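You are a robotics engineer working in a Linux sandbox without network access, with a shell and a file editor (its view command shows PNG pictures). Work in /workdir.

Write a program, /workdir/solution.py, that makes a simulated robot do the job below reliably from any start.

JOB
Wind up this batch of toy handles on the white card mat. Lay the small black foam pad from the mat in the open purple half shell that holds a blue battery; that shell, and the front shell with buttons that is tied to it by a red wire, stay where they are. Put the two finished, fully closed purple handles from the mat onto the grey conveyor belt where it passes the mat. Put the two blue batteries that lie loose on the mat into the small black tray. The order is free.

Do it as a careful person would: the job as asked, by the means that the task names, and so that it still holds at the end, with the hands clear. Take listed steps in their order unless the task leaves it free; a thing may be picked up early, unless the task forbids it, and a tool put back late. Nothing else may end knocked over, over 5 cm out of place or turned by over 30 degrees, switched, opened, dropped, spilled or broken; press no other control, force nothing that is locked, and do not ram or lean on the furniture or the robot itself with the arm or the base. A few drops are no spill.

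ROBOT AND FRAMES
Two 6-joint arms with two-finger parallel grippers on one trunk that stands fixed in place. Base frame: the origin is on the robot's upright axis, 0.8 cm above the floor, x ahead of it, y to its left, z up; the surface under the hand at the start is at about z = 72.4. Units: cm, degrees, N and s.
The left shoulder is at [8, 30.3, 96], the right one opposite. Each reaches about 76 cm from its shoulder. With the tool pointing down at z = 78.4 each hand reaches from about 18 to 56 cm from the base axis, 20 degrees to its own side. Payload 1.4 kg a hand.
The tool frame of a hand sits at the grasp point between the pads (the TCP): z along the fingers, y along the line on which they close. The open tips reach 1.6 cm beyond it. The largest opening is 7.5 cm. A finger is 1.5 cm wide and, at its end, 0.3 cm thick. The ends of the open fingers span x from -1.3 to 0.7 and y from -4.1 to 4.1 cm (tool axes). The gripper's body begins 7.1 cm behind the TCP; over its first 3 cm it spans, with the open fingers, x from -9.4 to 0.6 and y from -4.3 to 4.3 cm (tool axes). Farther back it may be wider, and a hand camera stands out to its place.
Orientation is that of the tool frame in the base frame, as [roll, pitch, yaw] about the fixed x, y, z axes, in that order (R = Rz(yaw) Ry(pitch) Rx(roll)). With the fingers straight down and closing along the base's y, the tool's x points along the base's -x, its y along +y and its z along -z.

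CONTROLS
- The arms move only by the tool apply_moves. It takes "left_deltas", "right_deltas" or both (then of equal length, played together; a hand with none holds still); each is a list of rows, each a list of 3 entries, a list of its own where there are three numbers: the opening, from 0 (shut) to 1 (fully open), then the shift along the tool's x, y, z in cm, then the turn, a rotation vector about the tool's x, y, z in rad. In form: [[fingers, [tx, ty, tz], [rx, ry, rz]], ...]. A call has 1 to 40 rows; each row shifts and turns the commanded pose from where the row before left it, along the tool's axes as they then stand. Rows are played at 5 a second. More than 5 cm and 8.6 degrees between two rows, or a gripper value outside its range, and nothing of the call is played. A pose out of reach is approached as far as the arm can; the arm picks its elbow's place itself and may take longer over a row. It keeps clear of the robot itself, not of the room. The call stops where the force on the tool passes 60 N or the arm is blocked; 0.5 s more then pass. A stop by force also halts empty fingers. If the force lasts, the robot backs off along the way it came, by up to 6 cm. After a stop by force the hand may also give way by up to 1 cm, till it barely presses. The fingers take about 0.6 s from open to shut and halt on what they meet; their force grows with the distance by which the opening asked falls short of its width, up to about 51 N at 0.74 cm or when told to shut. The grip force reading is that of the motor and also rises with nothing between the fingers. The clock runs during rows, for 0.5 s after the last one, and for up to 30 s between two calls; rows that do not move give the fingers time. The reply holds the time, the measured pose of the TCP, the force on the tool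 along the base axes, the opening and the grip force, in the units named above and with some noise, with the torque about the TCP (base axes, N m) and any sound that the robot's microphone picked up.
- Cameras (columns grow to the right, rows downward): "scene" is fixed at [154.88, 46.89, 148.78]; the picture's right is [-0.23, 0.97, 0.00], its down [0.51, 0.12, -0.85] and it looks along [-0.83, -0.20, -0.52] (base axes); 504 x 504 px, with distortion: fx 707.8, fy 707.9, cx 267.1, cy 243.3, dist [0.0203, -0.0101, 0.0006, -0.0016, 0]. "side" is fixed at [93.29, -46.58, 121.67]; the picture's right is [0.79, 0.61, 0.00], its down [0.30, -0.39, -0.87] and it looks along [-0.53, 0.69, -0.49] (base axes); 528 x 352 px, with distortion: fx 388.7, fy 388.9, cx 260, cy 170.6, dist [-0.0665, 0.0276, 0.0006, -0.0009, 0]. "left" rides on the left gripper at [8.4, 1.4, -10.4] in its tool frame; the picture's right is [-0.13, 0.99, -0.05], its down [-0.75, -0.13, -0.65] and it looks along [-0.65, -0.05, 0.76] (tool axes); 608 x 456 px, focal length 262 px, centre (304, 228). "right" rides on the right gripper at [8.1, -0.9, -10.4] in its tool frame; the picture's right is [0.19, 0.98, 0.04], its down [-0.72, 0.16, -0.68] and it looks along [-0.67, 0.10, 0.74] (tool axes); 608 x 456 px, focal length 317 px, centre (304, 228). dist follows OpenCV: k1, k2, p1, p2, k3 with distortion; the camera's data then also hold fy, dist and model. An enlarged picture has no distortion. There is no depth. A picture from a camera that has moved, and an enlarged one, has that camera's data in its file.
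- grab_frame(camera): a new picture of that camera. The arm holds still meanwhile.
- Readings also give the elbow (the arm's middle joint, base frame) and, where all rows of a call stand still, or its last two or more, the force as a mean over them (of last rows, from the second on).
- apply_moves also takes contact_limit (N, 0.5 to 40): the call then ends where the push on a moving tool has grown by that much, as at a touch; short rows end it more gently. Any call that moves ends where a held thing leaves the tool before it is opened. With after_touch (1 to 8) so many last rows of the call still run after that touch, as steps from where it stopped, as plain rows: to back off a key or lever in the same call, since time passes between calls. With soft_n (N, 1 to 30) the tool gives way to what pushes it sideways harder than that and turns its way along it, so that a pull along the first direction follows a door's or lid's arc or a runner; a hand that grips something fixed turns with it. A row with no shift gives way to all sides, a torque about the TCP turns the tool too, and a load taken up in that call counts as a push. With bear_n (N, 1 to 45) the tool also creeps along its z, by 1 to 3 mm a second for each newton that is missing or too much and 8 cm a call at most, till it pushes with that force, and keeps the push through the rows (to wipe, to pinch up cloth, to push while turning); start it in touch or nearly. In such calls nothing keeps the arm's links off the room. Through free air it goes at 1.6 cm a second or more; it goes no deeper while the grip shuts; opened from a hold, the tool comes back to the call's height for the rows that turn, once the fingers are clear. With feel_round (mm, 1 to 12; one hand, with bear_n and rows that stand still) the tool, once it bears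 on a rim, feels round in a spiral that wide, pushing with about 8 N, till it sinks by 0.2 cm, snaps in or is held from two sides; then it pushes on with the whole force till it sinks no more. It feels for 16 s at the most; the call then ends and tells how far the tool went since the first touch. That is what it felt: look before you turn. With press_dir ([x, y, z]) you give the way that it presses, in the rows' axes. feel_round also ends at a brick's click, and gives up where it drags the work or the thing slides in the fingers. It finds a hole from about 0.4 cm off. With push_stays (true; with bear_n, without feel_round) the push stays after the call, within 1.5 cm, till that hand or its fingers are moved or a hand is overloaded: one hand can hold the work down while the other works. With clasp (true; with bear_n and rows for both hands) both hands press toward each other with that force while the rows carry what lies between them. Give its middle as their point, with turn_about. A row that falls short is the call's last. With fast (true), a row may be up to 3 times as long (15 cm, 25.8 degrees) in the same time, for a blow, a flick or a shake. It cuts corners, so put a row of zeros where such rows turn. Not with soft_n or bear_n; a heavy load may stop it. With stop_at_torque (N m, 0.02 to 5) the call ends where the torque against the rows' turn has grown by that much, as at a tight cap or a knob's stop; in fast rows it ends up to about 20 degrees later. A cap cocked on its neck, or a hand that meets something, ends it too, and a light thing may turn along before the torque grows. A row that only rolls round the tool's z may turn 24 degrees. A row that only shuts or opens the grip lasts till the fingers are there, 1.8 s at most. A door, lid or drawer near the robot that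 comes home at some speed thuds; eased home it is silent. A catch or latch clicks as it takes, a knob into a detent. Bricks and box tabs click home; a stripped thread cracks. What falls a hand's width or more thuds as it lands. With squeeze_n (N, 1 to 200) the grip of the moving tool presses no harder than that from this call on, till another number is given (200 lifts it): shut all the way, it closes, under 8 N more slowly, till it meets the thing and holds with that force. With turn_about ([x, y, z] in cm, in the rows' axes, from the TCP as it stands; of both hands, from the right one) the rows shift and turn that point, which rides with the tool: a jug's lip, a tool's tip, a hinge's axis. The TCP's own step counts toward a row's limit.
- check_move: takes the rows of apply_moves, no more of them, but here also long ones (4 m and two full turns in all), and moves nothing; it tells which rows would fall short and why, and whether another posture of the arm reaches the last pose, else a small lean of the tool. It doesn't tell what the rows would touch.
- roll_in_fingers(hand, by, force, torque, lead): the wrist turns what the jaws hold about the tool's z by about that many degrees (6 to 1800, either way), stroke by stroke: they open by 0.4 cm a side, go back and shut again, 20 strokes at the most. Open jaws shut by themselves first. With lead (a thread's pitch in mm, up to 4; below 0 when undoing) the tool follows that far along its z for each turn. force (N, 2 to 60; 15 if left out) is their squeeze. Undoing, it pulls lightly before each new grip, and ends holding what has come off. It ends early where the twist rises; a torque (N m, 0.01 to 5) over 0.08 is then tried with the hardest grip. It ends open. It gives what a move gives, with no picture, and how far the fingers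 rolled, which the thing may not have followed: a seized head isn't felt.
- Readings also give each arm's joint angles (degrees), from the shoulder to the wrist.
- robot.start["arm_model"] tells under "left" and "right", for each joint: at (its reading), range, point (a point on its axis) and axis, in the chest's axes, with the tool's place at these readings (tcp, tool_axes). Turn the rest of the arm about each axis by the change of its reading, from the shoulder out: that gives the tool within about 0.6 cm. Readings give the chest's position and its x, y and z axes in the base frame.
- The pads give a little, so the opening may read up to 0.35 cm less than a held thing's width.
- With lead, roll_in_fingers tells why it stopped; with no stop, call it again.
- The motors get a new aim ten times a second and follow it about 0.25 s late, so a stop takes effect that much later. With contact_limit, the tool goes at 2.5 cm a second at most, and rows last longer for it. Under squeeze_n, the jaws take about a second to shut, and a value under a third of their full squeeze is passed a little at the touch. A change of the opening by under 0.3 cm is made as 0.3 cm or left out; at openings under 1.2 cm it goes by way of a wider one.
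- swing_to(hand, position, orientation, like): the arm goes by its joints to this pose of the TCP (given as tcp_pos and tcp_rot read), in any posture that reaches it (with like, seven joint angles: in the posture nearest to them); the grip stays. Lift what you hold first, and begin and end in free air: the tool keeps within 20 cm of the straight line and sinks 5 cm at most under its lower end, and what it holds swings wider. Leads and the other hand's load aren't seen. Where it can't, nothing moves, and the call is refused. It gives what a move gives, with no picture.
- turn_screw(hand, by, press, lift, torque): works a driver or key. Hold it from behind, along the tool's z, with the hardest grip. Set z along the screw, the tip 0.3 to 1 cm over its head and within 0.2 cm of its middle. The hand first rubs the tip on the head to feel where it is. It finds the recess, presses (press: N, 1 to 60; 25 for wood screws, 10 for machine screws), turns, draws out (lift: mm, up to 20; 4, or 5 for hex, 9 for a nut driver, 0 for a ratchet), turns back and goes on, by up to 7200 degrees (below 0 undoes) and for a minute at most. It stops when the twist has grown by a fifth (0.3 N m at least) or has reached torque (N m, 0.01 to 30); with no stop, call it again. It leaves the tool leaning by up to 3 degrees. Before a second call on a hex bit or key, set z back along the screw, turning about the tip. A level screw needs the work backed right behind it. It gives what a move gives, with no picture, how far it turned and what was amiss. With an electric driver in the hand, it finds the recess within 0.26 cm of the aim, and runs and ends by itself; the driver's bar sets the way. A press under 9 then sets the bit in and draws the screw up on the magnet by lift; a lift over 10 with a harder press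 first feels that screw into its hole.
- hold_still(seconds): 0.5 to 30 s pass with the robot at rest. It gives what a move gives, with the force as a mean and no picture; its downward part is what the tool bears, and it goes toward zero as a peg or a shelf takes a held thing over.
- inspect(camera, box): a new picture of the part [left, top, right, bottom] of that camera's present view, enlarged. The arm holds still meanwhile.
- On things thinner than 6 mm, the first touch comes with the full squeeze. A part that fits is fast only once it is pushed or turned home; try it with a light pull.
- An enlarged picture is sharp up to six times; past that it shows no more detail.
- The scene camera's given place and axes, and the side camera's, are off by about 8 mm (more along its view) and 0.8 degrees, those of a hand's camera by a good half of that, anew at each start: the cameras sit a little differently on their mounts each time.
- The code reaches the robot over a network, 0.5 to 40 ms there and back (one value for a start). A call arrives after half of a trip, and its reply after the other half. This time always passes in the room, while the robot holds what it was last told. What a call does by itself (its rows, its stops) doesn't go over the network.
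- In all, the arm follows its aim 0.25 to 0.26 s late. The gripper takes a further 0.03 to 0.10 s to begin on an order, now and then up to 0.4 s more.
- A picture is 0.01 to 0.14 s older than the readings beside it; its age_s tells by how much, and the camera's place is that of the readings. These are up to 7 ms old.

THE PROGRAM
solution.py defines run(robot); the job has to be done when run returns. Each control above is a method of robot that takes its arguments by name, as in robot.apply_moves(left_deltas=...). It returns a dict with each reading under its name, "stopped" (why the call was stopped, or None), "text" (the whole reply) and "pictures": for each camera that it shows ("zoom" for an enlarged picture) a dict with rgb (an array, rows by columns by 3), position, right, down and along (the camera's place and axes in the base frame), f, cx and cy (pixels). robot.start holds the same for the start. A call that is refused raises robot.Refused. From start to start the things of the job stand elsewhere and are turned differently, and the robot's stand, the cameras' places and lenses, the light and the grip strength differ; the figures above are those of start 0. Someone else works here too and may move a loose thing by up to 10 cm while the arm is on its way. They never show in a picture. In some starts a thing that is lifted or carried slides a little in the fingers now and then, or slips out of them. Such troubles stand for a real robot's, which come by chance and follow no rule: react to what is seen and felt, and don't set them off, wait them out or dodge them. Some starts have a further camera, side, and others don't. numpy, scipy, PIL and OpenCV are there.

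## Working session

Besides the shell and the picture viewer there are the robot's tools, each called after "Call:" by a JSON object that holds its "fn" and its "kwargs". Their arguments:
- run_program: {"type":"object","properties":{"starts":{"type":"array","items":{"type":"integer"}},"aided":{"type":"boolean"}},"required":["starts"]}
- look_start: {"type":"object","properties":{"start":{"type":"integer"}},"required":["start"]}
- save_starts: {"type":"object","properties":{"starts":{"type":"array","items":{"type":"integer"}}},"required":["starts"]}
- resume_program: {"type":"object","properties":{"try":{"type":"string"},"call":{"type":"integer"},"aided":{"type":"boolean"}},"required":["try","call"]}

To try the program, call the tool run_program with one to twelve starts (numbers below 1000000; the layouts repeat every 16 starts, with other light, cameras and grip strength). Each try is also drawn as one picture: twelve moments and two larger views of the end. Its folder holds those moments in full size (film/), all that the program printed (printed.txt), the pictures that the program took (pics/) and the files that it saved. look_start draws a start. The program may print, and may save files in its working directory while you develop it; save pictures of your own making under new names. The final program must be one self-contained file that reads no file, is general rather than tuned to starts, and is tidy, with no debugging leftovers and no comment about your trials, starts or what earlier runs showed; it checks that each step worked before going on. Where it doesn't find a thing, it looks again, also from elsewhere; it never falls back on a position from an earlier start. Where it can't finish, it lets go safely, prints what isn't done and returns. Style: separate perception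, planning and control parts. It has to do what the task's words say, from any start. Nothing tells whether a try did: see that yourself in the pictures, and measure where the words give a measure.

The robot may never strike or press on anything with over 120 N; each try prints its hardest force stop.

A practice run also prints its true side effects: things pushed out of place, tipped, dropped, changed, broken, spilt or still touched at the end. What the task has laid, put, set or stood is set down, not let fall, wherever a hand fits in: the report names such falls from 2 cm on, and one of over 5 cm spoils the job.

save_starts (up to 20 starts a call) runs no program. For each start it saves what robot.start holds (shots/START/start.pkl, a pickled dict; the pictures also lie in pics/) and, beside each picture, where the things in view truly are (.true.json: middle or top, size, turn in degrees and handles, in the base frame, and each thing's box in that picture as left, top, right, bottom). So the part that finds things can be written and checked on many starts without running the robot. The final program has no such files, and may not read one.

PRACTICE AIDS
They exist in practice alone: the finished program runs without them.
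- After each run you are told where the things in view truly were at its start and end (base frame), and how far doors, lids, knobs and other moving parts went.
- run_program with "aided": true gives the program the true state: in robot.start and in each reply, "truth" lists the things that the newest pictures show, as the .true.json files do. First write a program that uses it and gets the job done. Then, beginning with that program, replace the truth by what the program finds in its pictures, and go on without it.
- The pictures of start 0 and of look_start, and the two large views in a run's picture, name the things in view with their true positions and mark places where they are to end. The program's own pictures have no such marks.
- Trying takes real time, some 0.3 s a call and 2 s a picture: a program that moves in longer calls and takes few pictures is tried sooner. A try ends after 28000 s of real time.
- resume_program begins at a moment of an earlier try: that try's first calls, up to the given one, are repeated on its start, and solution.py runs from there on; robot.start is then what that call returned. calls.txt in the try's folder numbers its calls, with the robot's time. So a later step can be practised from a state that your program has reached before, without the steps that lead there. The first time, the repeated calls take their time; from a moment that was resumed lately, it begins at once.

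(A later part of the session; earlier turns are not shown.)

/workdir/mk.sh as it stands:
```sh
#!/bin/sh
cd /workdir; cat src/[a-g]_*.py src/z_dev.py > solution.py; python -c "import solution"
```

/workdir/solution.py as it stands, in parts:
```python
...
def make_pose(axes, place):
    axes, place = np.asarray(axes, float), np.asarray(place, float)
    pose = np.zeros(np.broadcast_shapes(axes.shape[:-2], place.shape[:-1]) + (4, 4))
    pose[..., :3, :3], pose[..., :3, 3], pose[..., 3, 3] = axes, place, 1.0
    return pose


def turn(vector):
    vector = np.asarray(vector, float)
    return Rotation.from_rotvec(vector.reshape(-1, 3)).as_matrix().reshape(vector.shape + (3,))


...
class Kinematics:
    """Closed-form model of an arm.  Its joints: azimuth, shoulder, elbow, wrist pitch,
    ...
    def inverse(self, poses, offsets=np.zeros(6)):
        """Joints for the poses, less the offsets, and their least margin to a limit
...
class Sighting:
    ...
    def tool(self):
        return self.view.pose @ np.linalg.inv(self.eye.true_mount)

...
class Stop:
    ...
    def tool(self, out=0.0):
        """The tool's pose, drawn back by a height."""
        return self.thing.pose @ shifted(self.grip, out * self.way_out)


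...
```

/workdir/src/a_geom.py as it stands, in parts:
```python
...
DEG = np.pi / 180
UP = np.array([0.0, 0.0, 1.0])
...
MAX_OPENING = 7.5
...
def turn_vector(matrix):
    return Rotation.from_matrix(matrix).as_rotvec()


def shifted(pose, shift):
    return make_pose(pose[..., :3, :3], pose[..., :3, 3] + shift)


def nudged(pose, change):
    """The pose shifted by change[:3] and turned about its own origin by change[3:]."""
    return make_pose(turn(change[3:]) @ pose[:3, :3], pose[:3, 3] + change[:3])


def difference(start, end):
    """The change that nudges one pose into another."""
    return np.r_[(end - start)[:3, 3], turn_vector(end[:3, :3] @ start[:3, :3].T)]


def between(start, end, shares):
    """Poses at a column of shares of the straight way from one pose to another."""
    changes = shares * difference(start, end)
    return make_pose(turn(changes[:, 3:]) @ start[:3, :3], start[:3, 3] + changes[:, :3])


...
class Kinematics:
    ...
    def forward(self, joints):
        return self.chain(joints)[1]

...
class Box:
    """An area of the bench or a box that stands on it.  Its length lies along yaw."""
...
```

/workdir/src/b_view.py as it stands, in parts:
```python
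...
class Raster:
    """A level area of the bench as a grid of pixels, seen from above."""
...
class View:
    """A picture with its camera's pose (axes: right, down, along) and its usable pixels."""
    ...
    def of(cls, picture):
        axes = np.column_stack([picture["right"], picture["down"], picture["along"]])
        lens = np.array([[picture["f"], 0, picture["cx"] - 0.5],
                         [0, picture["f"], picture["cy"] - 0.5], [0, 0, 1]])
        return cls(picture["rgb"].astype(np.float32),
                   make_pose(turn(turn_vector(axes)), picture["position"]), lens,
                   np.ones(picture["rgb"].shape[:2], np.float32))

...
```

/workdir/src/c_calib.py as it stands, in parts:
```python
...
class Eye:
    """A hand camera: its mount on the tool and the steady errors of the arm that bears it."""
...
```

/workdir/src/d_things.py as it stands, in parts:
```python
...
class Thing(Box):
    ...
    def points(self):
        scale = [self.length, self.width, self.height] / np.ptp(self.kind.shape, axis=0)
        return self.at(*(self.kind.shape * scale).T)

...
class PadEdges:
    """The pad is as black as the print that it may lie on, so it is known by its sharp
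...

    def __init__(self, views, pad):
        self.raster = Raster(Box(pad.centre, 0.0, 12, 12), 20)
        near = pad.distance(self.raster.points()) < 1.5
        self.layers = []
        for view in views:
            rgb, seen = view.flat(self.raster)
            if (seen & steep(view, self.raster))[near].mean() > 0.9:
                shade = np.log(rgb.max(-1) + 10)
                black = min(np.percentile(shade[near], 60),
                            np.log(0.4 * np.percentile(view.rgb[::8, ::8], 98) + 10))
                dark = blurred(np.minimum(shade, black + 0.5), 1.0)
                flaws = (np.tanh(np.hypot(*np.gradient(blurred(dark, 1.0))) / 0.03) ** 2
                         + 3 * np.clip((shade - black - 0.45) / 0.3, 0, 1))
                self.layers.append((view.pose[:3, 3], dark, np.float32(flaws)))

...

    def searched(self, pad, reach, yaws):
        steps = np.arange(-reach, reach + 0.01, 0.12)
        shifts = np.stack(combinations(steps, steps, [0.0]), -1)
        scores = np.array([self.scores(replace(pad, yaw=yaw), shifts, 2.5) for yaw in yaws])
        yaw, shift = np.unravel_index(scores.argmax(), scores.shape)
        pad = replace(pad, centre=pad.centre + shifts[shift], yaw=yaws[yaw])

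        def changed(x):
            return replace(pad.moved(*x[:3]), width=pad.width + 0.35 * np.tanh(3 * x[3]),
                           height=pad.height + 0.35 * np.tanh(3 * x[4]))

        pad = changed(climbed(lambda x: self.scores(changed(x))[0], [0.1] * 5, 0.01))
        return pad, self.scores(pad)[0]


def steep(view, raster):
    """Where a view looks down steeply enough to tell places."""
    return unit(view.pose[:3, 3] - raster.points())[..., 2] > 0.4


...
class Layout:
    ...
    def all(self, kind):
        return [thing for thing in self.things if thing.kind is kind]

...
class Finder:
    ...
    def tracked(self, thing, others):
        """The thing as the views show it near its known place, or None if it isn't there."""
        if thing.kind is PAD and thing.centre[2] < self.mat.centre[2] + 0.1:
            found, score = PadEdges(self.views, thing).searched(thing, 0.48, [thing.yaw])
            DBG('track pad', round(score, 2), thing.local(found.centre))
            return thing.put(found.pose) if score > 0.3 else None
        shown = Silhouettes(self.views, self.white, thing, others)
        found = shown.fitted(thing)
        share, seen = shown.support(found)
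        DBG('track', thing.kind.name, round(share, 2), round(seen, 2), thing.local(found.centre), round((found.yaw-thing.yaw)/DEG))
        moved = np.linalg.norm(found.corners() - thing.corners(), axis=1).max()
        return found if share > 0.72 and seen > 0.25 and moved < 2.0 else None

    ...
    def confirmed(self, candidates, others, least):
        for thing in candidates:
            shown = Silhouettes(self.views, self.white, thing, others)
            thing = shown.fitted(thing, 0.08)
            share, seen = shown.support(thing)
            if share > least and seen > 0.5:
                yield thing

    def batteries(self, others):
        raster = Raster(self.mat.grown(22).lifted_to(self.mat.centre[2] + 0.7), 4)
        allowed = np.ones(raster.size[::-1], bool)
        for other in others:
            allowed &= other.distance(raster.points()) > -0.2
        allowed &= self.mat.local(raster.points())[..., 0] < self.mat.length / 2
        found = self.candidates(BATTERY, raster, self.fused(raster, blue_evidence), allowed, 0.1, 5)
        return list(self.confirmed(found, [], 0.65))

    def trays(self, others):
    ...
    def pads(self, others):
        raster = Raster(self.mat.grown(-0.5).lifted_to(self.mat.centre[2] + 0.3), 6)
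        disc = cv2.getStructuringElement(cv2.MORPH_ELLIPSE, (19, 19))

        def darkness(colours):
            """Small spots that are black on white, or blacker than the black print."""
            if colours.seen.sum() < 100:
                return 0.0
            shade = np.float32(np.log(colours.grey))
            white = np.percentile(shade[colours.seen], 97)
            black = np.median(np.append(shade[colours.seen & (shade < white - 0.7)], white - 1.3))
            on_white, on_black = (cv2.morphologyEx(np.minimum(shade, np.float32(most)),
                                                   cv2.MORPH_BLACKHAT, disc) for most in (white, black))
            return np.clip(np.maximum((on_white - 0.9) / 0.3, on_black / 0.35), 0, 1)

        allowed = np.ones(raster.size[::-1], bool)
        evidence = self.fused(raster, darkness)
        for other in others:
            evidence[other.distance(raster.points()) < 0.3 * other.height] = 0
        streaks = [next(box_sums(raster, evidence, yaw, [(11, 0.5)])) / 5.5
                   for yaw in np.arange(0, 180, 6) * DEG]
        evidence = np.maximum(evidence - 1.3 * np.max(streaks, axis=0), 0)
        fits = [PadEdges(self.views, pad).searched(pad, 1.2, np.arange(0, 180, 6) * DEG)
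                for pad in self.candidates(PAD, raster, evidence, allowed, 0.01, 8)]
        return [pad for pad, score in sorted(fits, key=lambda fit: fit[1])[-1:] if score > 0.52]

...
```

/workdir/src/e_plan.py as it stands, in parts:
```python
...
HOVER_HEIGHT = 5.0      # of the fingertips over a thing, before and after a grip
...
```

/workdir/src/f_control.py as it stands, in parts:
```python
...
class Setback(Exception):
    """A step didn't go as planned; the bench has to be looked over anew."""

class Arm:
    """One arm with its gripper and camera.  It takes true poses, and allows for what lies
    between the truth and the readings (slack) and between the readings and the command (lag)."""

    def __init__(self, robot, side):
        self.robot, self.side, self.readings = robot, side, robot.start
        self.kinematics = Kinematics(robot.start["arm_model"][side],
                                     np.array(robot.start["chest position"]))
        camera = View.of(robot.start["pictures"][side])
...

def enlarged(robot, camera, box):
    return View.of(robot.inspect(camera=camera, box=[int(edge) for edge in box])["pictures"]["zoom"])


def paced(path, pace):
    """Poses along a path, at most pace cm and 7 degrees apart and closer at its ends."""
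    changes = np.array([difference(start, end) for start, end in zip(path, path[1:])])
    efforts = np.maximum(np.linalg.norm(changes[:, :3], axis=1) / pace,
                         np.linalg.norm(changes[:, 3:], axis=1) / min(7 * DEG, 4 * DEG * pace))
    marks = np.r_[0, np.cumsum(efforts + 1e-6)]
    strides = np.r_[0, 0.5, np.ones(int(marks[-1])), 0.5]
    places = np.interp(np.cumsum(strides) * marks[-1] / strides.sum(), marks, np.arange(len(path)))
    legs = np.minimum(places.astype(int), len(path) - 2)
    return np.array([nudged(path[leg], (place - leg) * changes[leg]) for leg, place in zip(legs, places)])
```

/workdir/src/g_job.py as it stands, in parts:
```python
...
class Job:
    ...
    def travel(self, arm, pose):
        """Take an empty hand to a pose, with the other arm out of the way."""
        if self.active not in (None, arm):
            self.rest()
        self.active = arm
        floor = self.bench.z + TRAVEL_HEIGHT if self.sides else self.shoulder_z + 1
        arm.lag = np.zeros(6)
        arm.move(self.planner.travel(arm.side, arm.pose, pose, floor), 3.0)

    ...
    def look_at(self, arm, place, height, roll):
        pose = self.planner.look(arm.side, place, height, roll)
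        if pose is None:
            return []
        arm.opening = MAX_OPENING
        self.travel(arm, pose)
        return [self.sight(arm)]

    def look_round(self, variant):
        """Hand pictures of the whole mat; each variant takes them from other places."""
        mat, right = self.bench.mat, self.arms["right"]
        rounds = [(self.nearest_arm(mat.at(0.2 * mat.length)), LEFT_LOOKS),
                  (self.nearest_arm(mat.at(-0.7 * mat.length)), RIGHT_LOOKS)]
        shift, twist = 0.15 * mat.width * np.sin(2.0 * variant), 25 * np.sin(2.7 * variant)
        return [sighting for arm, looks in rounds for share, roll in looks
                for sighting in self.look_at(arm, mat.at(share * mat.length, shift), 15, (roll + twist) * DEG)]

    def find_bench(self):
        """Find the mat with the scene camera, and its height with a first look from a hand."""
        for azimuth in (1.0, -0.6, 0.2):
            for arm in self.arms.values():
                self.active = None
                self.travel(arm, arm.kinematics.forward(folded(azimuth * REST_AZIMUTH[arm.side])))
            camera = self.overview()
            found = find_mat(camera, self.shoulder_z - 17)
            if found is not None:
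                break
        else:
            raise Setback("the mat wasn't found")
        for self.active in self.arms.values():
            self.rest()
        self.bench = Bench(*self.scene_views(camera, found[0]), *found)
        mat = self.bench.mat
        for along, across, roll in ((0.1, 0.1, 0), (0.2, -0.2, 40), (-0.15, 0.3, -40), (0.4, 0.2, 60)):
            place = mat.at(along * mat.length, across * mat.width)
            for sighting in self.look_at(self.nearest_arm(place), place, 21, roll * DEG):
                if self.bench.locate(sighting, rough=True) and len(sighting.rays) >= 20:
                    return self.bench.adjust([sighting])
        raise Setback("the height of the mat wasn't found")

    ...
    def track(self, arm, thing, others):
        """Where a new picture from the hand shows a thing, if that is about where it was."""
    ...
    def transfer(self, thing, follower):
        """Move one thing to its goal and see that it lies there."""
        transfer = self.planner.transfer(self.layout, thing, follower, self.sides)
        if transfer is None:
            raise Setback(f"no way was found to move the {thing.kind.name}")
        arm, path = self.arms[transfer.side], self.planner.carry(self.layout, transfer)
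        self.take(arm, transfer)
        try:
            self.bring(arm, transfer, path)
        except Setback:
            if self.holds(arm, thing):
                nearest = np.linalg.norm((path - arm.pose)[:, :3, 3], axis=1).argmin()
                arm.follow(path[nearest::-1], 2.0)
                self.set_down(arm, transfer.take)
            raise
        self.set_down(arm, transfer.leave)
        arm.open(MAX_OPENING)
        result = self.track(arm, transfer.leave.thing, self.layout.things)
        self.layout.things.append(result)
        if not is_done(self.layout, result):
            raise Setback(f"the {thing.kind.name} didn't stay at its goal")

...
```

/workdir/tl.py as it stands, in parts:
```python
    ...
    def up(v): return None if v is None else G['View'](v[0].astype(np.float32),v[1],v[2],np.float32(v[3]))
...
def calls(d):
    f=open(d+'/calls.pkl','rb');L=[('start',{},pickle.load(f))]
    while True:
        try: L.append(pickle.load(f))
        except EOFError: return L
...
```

View /workdir/view/s.png

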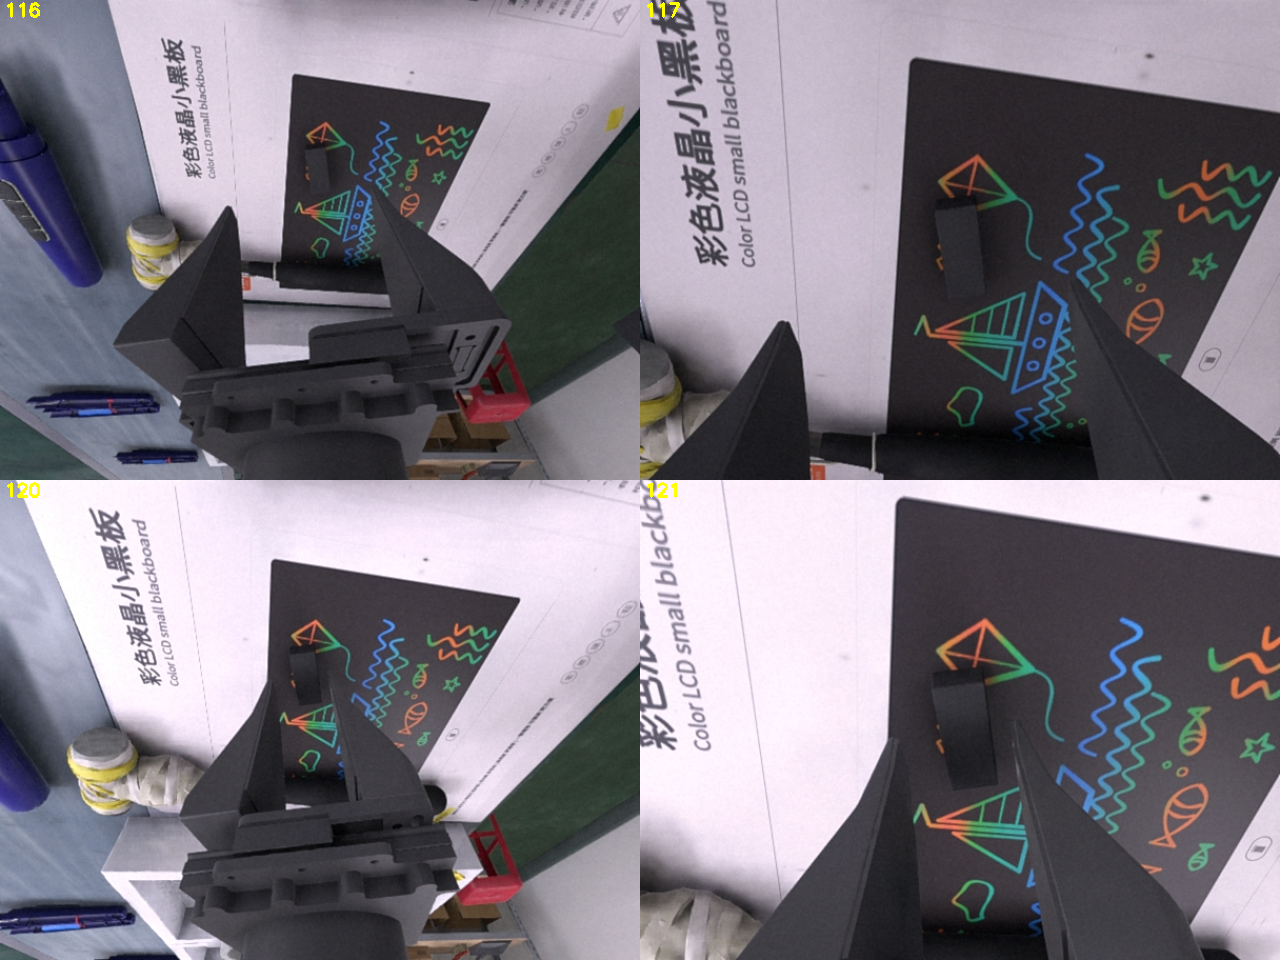

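```bash
cd /workdir && export OMP_NUM_THREADS=1 OPENBLAS_NUM_THREADS=1 && cat > t20.py <<'EOF'
import sys; from tl import *
import solution as G
import matplotlib; matplotlib.use('Agg'); import matplotlib.pyplot as plt
def series(d,side):
    L=calls(d);st=L[0][2]
    K=G.Kinematics(st['arm_model'][side],np.array(st['chest position']))
    C=tool(st,side);out=[];prev=K.inverse(C)[0]
    for n,(name,k,r) in enumerate(L):
        if name!='apply_moves' or side+'_deltas' not in k: continue
        tr=[K.inverse(C)[0]]
        for o,t,w in k[side+'_deltas']:
            C=C@G.make_pose(G.turn(w),t);tr.append(K.inverse(C)[0])
        if r['stopped']: break
        q=K.inverse(tool(r,side))[0];tr=np.array(tr)
        out.append((n,tr,q,prev,r[side+'_contact_force'],r[side+'_width']));prev=q
    return K,out
if __name__=='__main__':
    K,S=series(glob.glob(f'runs/{sys.argv[1]}*')[0],'left')
    for n,tr,q,prev,F,w in S:
        print(n,len(tr),'dcmd',(tr[-1]-tr[max(0,len(tr)-5)])/G.DEG,'lag',(tr[-1]-q)/G.DEG,'dq',(q-prev)/G.DEG)
EOF
python -c "import matplotlib" ; sed -i '/matplotlib/d' t20.py; python t20.py 008
```

```text
1 7 dcmd [ -0.    -0.68 -10.82  11.5    0.    -0.  ] lag [-0.19 -0.44 -0.41  0.24 -0.01 -0.19] dq [  0.19  -1.2  -14.34  16.14   0.01   0.19]
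3 8 dcmd [15.26 -8.8  -1.57  1.27 -0.27 -6.02] lag [ 0.32 -0.46 -0.51  0.07 -0.23 -0.28] dq [ 25.21 -14.27  -2.11   2.05  -0.22  -9.8 ]
6 3 dcmd [-0. -0.  0.  0.  0. -0.] lag [ 0.26 -0.27 -0.46  0.14 -0.17 -0.13] dq [ 0.05 -0.19 -0.05 -0.06 -0.07 -0.14]
15 10 dcmd [-11.26  14.95 -13.08   1.18  -0.07  -0.05] lag [-0.36  0.38  0.12 -0.09 -0.02  0.13] dq [-26.96  35.86 -31.8    2.94  -0.15  -0.26]
17 9 dcmd [ -0.     4.53  17.56 -22.09  -0.    -0.  ] lag [ 0.21  0.81  0.13 -0.3  -0.17  0.07] dq [  7.1   -7.32  41.35 -29.03  -0.22   0.2 ]
19 19 dcmd [  0.     5.03  16.89 -21.92  -0.     0.  ] lag [-0.05  0.53  0.46 -0.27 -0.13  0.17] dq [-7.4  -3.32  4.93 -1.68 -0.04 48.97]
21 17 dcmd [ -0.     4.42  18.02 -22.44   0.    -0.  ] lag [-0.36  0.65  0.39 -0.41  0.09 -0.41] dq [-10.85   4.16  -6.21   2.12  -0.22 -57.31]
23 14 dcmd [ 18.26 -12.82   6.19  -0.26   0.04   4.03] lag [ 0.04 -0.72  0.77 -0.3  -0.12 -0.05] dq [ 38.07 -29.81 -10.1   25.8    0.2    8.46]
31 19 dcmd [ -8.43   9.2    2.72 -10.99  -0.47   3.26] lag [-0.41  0.56  0.5  -0.44 -0.33  0.36] dq [-61.96  44.42   4.47 -42.61  -3.13  23.74]
33 3 dcmd [0. 0. 0. 0. 0. 0.] lag [-0.41  0.58 -0.36  0.22 -0.17  0.26] dq [-0.01 -0.02  0.86 -0.66 -0.16  0.1 ]
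34 8 dcmd [ 0.    3.16  0.79 -3.95 -0.    0.  ] lag [-0.19  0.81  0.2  -0.22 -0.4   0.22] dq [-0.7   4.92  0.69 -5.51 -0.47  0.4 ]
36 3 dcmd [ 0.18 -0.15  0.36  0.01 -0.16  0.03] lag [-0.16  0.65 -0.1  -0.08 -0.12  0.06] dq [ 0.14  0.01  0.66 -0.14 -0.45  0.18]
37 3 dcmd [ 0.04 -0.18 -0.29  0.15  0.28 -0.16] lag [-0.04  0.46 -0.32  0.31  0.03  0.11] dq [-0.08  0.02 -0.06 -0.24  0.13 -0.2 ]
38 3 dcmd [ 0.12 -0.19 -0.23  0.38  0.15  0.04] lag [ 0.13  0.28 -0.54  0.33 -0.07  0.07] dq [-0.05 -0.02 -0.01  0.36  0.25  0.07]
39 6 dcmd [ 0.15  1.83  0.09 -2.24 -0.09 -0.03] lag [ 0.09  0.72 -0.24 -0.45 -0.13  0.05] dq [ 0.21  1.66 -0.19 -1.78 -0.04 -0.01]
40 5 dcmd [0. 0. 0. 0. 0. 0.] lag [ 0.08  0.66 -0.28  0.04 -0.04 -0.03] dq [ 0.01  0.06  0.04 -0.49 -0.09  0.08]
41 6 dcmd [-0.01 -3.55 -0.61  4.15  0.03 -0.21] lag [ 0.05 -0.92 -0.54  0.34 -0.01 -0.  ] dq [ 0.02 -2.5  -0.39  4.43  0.   -0.26]
42 14 dcmd [-8.28  0.09 -0.17  1.91 -0.63 14.34] lag [-0.24 -0.48 -0.24  0.25 -0.27  0.56] dq [-27.81  -6.35   8.24   1.09  -3.38  47.88]
44 4 dcmd [-0.64  2.4  -0.61 -0.9  -0.45  0.72] lag [-0.26  0.8  -0.62 -0.15 -0.25  0.57] dq [-0.63  1.12 -0.23 -0.51 -0.47  0.7 ]
46 4 dcmd [-0.02  1.3  -0.43 -0.37  0.01  0.01] lag [-0.1   0.78 -0.76  0.04 -0.2   0.2 ] dq [-0.18  1.31 -0.29 -0.56 -0.05  0.38]
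47 7 dcmd [ 0.11  2.04  0.17 -2.19  0.04 -0.26] lag [ 0.09  1.78 -0.39 -1.07 -0.21 -0.02] dq [-0.03  1.9  -0.07 -2.04  0.07 -0.16]
48 3 dcmd [0. 0. 0. 0. 0. 0.] lag [ 0.06  0.76 -0.34 -0.39 -0.13  0.01] dq [ 0.03  1.01 -0.05 -0.68 -0.08 -0.03]
49 9 dcmd [-0.   -3.29 -1.11  4.41  0.   -0.  ] lag [-0.1  -0.84 -0.5   0.46 -0.06 -0.09] dq [ 0.16 -5.3  -1.52  7.74 -0.07  0.1 ]
50 3 dcmd [0. 0. 0. 0. 0. 0.] lag [-0.11 -0.73 -0.5   0.48  0.    0.02] dq [ 0.01 -0.11 -0.   -0.03 -0.06 -0.11]
52 16 dcmd [  5.09   3.11   4.34  -8.65   1.03 -10.68] lag [ 0.32  0.48  0.39 -0.39  0.14 -0.18] dq [ 25.    -6.99   8.96  -8.43   4.96 -52.96]
54 3 dcmd [0. 0. 0. 0. 0. 0.] lag [ 0.06  0.44  0.31 -0.09  0.2  -0.13] dq [ 0.26  0.04  0.07 -0.3  -0.06 -0.05]
55 7 dcmd [-0.    3.94  0.94 -4.87  0.   -0.  ] lag [-0.06  0.74  0.02 -0.19  0.04 -0.19] dq [ 0.59  5.15  1.68 -6.36 -0.11 -0.18]
57 3 dcmd [-0.4  -0.07  0.08  0.04 -0.23  0.17] lag [-0.14  0.56  0.07 -0.08 -0.31 -0.11] dq [-0.31  0.1   0.03 -0.07  0.11  0.09]
58 6 dcmd [-0.07  2.19  0.3  -2.51 -0.3   0.07] lag [-0.11  0.71  0.08 -0.28 -0.57  0.08] dq [-0.11  2.34  0.35 -2.67 -0.07 -0.11]
59 5 dcmd [0. 0. 0. 0. 0. 0.] lag [-0.19  0.68  0.01 -0.03 -0.4   0.01] dq [ 0.08  0.03  0.07 -0.25 -0.18  0.07]
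60 6 dcmd [ 0.01 -4.22 -0.54  4.74  0.03 -0.24] lag [-0.16 -0.8  -0.41  0.27 -0.42 -0.24] dq [-0.02 -3.37 -0.15  5.1   0.06 -0.02]
61 13 dcmd [ -8.07   6.   -11.17   5.53  -0.52   5.93] lag [-0.21  0.69 -0.68  0.41 -0.29  0.43] dq [-28.05   9.66 -23.11  11.17  -1.39  13.42]
63 5 dcmd [-0.25  2.99 -0.62 -0.53  0.06  0.51] lag [-0.17  0.73 -0.28 -0.22 -0.05  0.32] dq [-0.29  2.96 -1.02  0.1  -0.18  0.61]
65 3 dcmd [ 0.05  0.02  0.44 -0.66  0.23 -0.11] lag [-0.02  0.72  0.22 -0.39 -0.05  0.17] dq [-0.1   0.03 -0.06 -0.49  0.23  0.05]
66 3 dcmd [ 0.15  0.    0.5  -0.17 -0.   -0.15] lag [ 0.01  0.58  0.15 -0.27  0.03 -0.05] dq [ 0.12  0.14  0.57 -0.29 -0.08  0.06]
67 7 dcmd [ 0.02  1.75  0.19 -2.    0.06 -0.15] lag [ 0.03  1.15  0.06 -0.48  0.1  -0.14] dq [ 0.01  1.89  0.41 -2.67  0.01 -0.13]
68 3 dcmd [0. 0. 0. 0. 0. 0.] lag [-0.01  1.12 -0.34  0.09  0.08 -0.16] dq [ 0.04  0.04  0.4  -0.57  0.02  0.02]
69 9 dcmd [ 0.   -2.94 -1.09  4.04 -0.    0.  ] lag [-0.04 -0.73 -1.03  0.91  0.12 -0.26] dq [ 0.03 -4.35 -0.92  7.   -0.04  0.1 ]
70 3 dcmd [0. 0. 0. 0. 0. 0.] lag [-0.01 -0.71 -0.52  0.53  0.07 -0.12] dq [-0.03 -0.02 -0.51  0.38  0.04 -0.14]
72 16 dcmd [ 7.34  4.13  1.45 -5.98  1.41  7.13] lag [-0.11  1.05 -0.2  -0.11  0.38  0.24] dq [37.66  1.47 -6.61  2.35  6.84 36.23]
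74 3 dcmd [0. 0. 0. 0. 0. 0.] lag [-0.04  0.8  -0.42  0.17  0.18 -0.04] dq [-0.07  0.25  0.22 -0.28  0.2   0.28]
75 5 dcmd [ 0.39  3.01 -0.43 -1.84  0.11 -0.13] lag [ 0.17  0.7  -0.38 -0.56  0.17  0.01] dq [ 0.17  3.1  -0.47 -1.11  0.12 -0.18]
77 3 dcmd [ 0.08 -0.38 -0.31 -0.11 -0.18 -0.43] lag [ 0.07  0.22 -0.15 -0.59 -0.03 -0.19] dq [ 0.18  0.11 -0.55 -0.08  0.02 -0.23]
78 3 dcmd [-0.1  -0.48  0.23 -0.02 -0.19 -0.21] lag [ 0.03 -0.29  0.29 -0.49 -0.27 -0.14] dq [-0.06  0.02 -0.2  -0.12  0.05 -0.26]
79 3 dcmd [-0.05 -0.5   0.43  0.1  -0.25  0.05] lag [-0.05 -0.77  0.76 -0.47 -0.28 -0.18] dq [ 0.03 -0.02 -0.04  0.08 -0.24  0.09]Traceback (most recent call last):
  File "<string>", line 1, in <module>
    import matplotlib
ModuleNotFoundError: No module named 'matplotlib'
```

```bash
cd /workdir && python - <<'EOF'
import re
p='src/f_control.py';s=open(p).read()
a=s.index('class Arm:');b=s.index('def enlarged')
s=s[:a]+'''class Trail:
    """How far soft joints stay behind their command: by a sag, and by a play that
    depends on the way in which each has turned last."""

    def __init__(self):
        self.play, self.sag = np.array([0.2, 0.7, 0.4, 0.3, 0.2, 0.2]) * DEG, np.zeros(6)
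        self.record = [(np.full(6, way), way * self.play) for way in (-1.0, 1.0)]

    def lag(self, ways):
        return self.sag + self.play * ways

    def learn(self, ways, lag):
        self.record.append((ways, lag))
        way_changes, lag_changes = np.diff(self.record, axis=0).transpose(1, 0, 2)
        self.play = np.maximum(np.sum(way_changes * lag_changes, 0) / np.sum(way_changes ** 2, 0), 0)
        self.sag = np.clip(self.sag + 0.7 * (lag - self.lag(ways)), -4 * DEG, 4 * DEG)


class Arm:
    """One arm with its gripper and camera.  It takes true poses, and allows for what lies
    between the truth and the readings (slack) and between the readings and the command."""

    def __init__(self, robot, side):
        self.robot, self.side, self.readings = robot, side, robot.start
        self.kinematics = Kinematics(robot.start["arm_model"][side],
                                     np.array(robot.start["chest position"]))
        camera = View.of(robot.start["pictures"][side])
        self.eye = Eye(self.kinematics, np.linalg.inv(self.read_pose) @ camera.pose)
        self.picture_size = camera.size
        self.command, self.opening = self.read_pose, MAX_OPENING
        self.slack, self.trail, self.ways = np.zeros(6), Trail(), np.zeros(6)

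    def reading(self, name):
        return self.readings[f"{self.side}_{name}"]

    @property
    def read_pose(self):
        axes = Rotation.from_euler("xyz", self.reading("tcp_rot"), degrees=True).as_matrix()
        return make_pose(axes, self.reading("tcp_pos"))

    @property
    def joints(self):
        return self.kinematics.inverse(self.read_pose)[0]

    @property
    def pose(self):
        return nudged(self.kinematics.forward(self.joints + self.eye.offsets), self.slack)

    def play(self, steps, **options):
        """Send steps of the commanded pose.  Tells why the robot stopped early, if it did."""
        rows = [[self.opening / MAX_OPENING, step[:3, 3].tolist(), turn_vector(step[:3, :3]).tolist()]
                for step in steps]
        self.readings = self.robot.apply_moves(**{f"{self.side}_deltas": rows}, **options)
        return self.readings["stopped"]

    def follow(self, path, pace):
        """Go through true poses by at most pace cm a row."""
        path = np.array([nudged(pose, -self.slack) for pose in path])
        aims = self.kinematics.inverse(path, self.eye.offsets)[0]
        ways = np.clip(np.diff([self.joints, *aims], axis=0) / (0.25 * DEG), -1, 1)
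        poses = paced([self.command, *map(self.kinematics.forward, aims + self.trail.lag(ways))], pace)
        for first in range(0, len(poses) - 1, 40):
            part = poses[first:first + 41]
            stopped = self.play(np.linalg.inv(part[:-1]) @ part[1:])
            self.command, self.ways = part[-1], ways[-1]
            if stopped:
                fine = paced(part, 0.1)
                misses = [difference(self.read_pose, pose) for pose in fine]
                self.command = fine[np.linalg.norm(misses * np.repeat([1, 10], 3), axis=1).argmin()]
                raise Setback(f"the {self.side} arm was stopped ({stopped})")

    def move(self, path, pace):
        """Follow a path through free air, and learn from how far the arm trails."""
        self.follow(path, pace)
        self.trail.learn(self.ways, self.kinematics.inverse(self.command)[0] - self.joints)

    def settle(self, pose, tolerance):
        """Take out what is left of the level way to a pose near by."""
        for _ in range(4):
            miss = difference(pose, self.pose)
            if np.linalg.norm(miss[:2]) < tolerance:
                return
            self.move([shifted(pose, (min(miss[2], 0) - 0.15) * UP)], 0.4)

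    def lower(self, pose):
        """Go down to a pose in short stages, till something holds the soft arm up.
        Tells how far above the pose the hand has stayed."""
        count = int(max(self.pose[2, 3] - pose[2, 3], 0)) + 1
        for stage in between(self.pose, pose, np.arange(1, count + 1)[:, None] / count):
            self.follow([stage], 0.4)
            if self.pose[2, 3] - stage[2, 3] > 0.7:
                break
        return self.pose[2, 3] - pose[2, 3]

    def rise(self, height):
        self.move([shifted(self.pose, height * UP)], 1.5)

    def open(self, opening):
        self.opening = min(opening, MAX_OPENING)
        self.play([np.eye(4)] * 2)

    def shut(self, squeeze):
        self.opening = 0.0
        self.play([np.eye(4)] * 4, squeeze_n=squeeze)

    def picture(self, box=None):
        box = [0, 0, *self.picture_size] if box is None else box
        return enlarged(self.robot, self.side, box)


'''+s[b:]
s=s.replace("strides = np.r_[0, 0.5, np.ones(int(marks[-1])), 0.5]","strides = np.r_[0, 0.5, np.ones(int(marks[-1])), 0.5, 0]")
open(p,'w').write(s)

p='src/g_job.py';s=open(p).read()
s=s.replace("        arm.lag = np.zeros(6)\n","")
s=s.replace("""        arm.opening = MAX_OPENING
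        self.travel(arm, pose)""","        self.travel(arm, pose)")
s=s.replace('mat, right = self.bench.mat, self.arms["right"]','mat = self.bench.mat')
s=s.replace("""        arm.opening = MAX_OPENING
        self.travel(arm, stop.tool(HOVER_HEIGHT))
        stop.thing = self.track(arm, stop.thing, others)
        arm.open(transfer.opening)
        above = stop.thing.height + 0.4
        arm.move([stop.tool(HOVER_HEIGHT), stop.tool(above)], 0.8)""","""        arm.opening = transfer.opening
        self.travel(arm, stop.tool(HOVER_HEIGHT))
        stop.thing = self.track(arm, stop.thing, others)
        above = 0.6 * stop.thing.height + 1.2
        arm.move([stop.tool(above)], 0.8)""")
s=s.replace("        arm.open(MAX_OPENING)\n        result","        result")
open(p,'w').write(s)

p='src/d_things.py';s=open(p).read()
s=s.replace("""    def __init__(self, views, pad):
        self.raster = Raster(Box(pad.centre, 0.0, 12, 12), 20)
        near = pad.distance(self.raster.points()) < 1.5
""","""    def __init__(self, views, pad, reach):
        self.raster, self.reach = Raster(Box(pad.centre, 0.0, 12, 12), 20), reach
        distance = pad.distance(self.raster.points())
        near = distance < 1.5
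""")
s=s.replace("if (seen & steep(view, self.raster))[near].mean() > 0.9:","if (seen & steep(view, self.raster))[distance < 2 * reach - 0.9].mean() > 0.9:")
s=s.replace("""    def searched(self, pad, reach, yaws):
        steps = np.arange(-reach, reach + 0.01, 0.12)""","""    def searched(self, pad, yaws):
        steps = np.arange(-self.reach, self.reach + 0.01, 0.12)""")
s=s.replace("PadEdges(self.views, thing).searched(thing, 0.48, [thing.yaw])","PadEdges(self.views, thing, 0.48).searched(thing, [thing.yaw])")
s=s.replace("PadEdges(self.views, pad).searched(pad, 1.2, np.arange(0, 180, 6) * DEG)","PadEdges(self.views, pad, 1.2).searched(pad, np.arange(0, 180, 6) * DEG)")
s=s.replace("""        return list(self.confirmed(found, [], 0.65))
""","""        return [battery for battery in self.confirmed(found, [], 0.65)
                if all(other.distance(battery.centre) > 0 for other in others)]
""")
open(p,'w').write(s)
EOF
./mk.sh; cat t14.py
```

```text
from tl import *
import sys,time,types
for f in ('a_geom','b_view','c_calib','d_things'): exec(open(f'src/{f}.py').read())
N={'handle':'finished handle','open shell':'toy handle number one','front shell':'front shell','battery':'spare batt','tray':'small parts','foam pad':'foam pad'}
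for s in map(int,sys.argv[1:]):
    mat,white,ov,tiles,S,tf,k=loadcal(s,globals());T=runtruth(s)
    V=[ov]+tiles+[v for t,h,v,z in S if t in('mat_hi','matr_hi','batt_hi','shell_hi')]
    t=time.time();L=Finder(types.SimpleNamespace(mat=mat,white=white),V).layout();o=f'#{s} t{time.time()-t:.0f} '
    b=get(T,'conveyor',1)[0];tb=Box(tf(b['top']),b['yaw']*DEG,*b['size']);o+=f'belt {tb.distance(L.belt.at(np.array([-20,15]),L.belt.width/2))} '
    for th in L.things:
        c=get(T,N[th.kind.name])
        if not c: o+=th.kind.name[:2]+'? ';continue
        t=min(c,key=lambda t:np.linalg.norm(tf(t['centre'])-th.centre));e=th.local(tf(t['centre']))
        y=(t['yaw']+90)*DEG if 'yaw' in t else np.arctan2(*np.diff(t['corners'],axis=0)[0,1::-1])
        o+=f"{th.kind.name[:2]}({e[0]:.1f},{e[1]:.1f},{wrapped(th.yaw-y,np.pi*(2 if th.length>15 else 1))/DEG:.0f}|{th.width/np.ptp(th.kind.shape[:,1])/k:.2f}"+(f" {th.dbg[0]:.2f}" if hasattr(th,'dbg') else '')+') '
    print(o,flush=True)
```

Call:
{"fn": "run_program", "kwargs": {"starts": [0], "aided": true}}

```text
start 0: the program ran to its end; ended at 675 s after 410 calls; force stops 0; side effects: none; picture: runs/009_start0/film.png
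truly, at the start (base frame, cm): foam pad middle [41.5, 39.0, 73.1]; toy handle number one middle [39.2, 27.1, 73.2], turned -76.0 degrees; finished handle number twelve middle [52.2, 17.5, 74.1], turned 180.0 degrees; conveyor belt top [69.0, 28.5, 72.3], turned -85.0 degrees; finished handle number fourteen middle [27.3, 16.2, 74.1], turned 7.0 degrees; spare battery middle [37.1, 12.7, 73.2], turned 40.0 degrees; small parts tray top [29.8, -3.1, 72.6], turned 178.0 degrees; spare battery middle [42.7, 12.1, 73.2], turned 38.0 degrees; small parts tray middle [29.8, -3.1, 73.2], turned 178.0 degrees; crumpled wad of tape middle [26.9, 5.0, 72.6], turned -10.0 degrees; crumpled wad of tape middle [30.4, 5.1, 72.6], turned -123.0 degrees; card mat top [38.2, 29.9, 72.5], turned -83.0 degrees; battery middle [40.3, 27.4, 73.6], turned -76.0 degrees; battery lead middle [36.9, 24.7, 73.5]; toy handle number one minus button middle [37.5, 22.6, 74.5], slid to -0.0 (shut 0.0, open 0.1); flat strip of tape middle [23.1, 30.9, 72.6], turned -53.0 degrees
truly, at the end (base frame, cm): foam pad middle [41.3, 37.9, 73.1]; toy handle number one middle [39.2, 27.1, 73.2], turned -76.0 degrees; finished handle number twelve middle [56.0, 45.5, 73.9], turned -3.0 degrees; conveyor belt top [69.0, 28.5, 72.3], turned -85.0 degrees; finished handle number fourteen middle [61.4, 26.9, 73.9], turned 7.0 degrees; spare battery middle [29.3, -5.0, 73.2], turned -26.0 degrees; small parts tray top [29.8, -3.1, 72.6], turned 178.0 degrees; spare battery middle [30.2, -0.6, 73.2], turned -38.0 degrees; crumpled wad of tape middle [23.8, 54.1, 77.3], turned -13.0 degrees; speed dial middle [47.8, -44.2, 79.2], turned to 0.0 degrees (shut -90.0, open 90.0); stop button middle [47.3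, -39.1, 78.7], slid to -0.0 (shut 0.0, open 0.4); flat strip of tape middle [24.2, 51.5, 72.6], turned -100.0 degrees; direction switch middle [48.2, -48.9, 79.2], turned to -30.0 degrees (shut -30.0, open 30.0); start button middle [46.9, -35.3, 78.7], slid to -0.0 (shut 0.0, open 0.4); main switch middle [48.7, -53.6, 79.2], turned to 45.0 degrees (shut -45.0, open 45.0); flat strip of tape middle [23.1, 30.9, 72.6], turned -53.0 degrees
truly, parts that move: toy handle number one minus button slides from 0 (shut) to 1 (open) mm: -0 at the start, -0 to -0 on the way, -0 at the end; finished handle number fourteen minus button slides from 0 (shut) to 1 (open) mm: -0 at the start, -0 to -0 on the way, -0 at the end; finished handle number fourteen plus button slides from 0 (shut) to 1 (open) mm: -0 at the start, -0 to -0 on the way, -0 at the end; finished handle number fourteen mode button slides from 0 (shut) to 1 (open) mm: -0 at the start, -0 to -0 on the way, -0 at the end; finished handle number fourteen power button slides from 0 (shut) to 1 (open) mm: -0 at the start, -0 to -0 on the way, -0 at the end; speed dial turns from -90 (shut) to 90 (open) degrees: 0 at the start, 0 to 0 on the way, 0 at the end; stop button slides from 0 (shut) to 4 (open) mm: -0 at the start, -0 to -0 on the way, -0 at the end; start button slides from 0 (shut) to 4 (open) mm: -0 at the start, -0 to -0 on the way, -0 at the end
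Looking again: the handle isn't where it was expected.
Looking again: the fingers missed the foam pad.
Looking again: the open shell isn't where it was expected.
Looking again: the fingers missed the foam pad.
Looking again: the fingers missed the foam pad.
Looking again: the fingers missed the foam pad.
Looking again: the open shell isn't where it was expected.
Looking again: the fingers missed the foam pad.
Not done: 1 x foam pad not seen at its goal.
```

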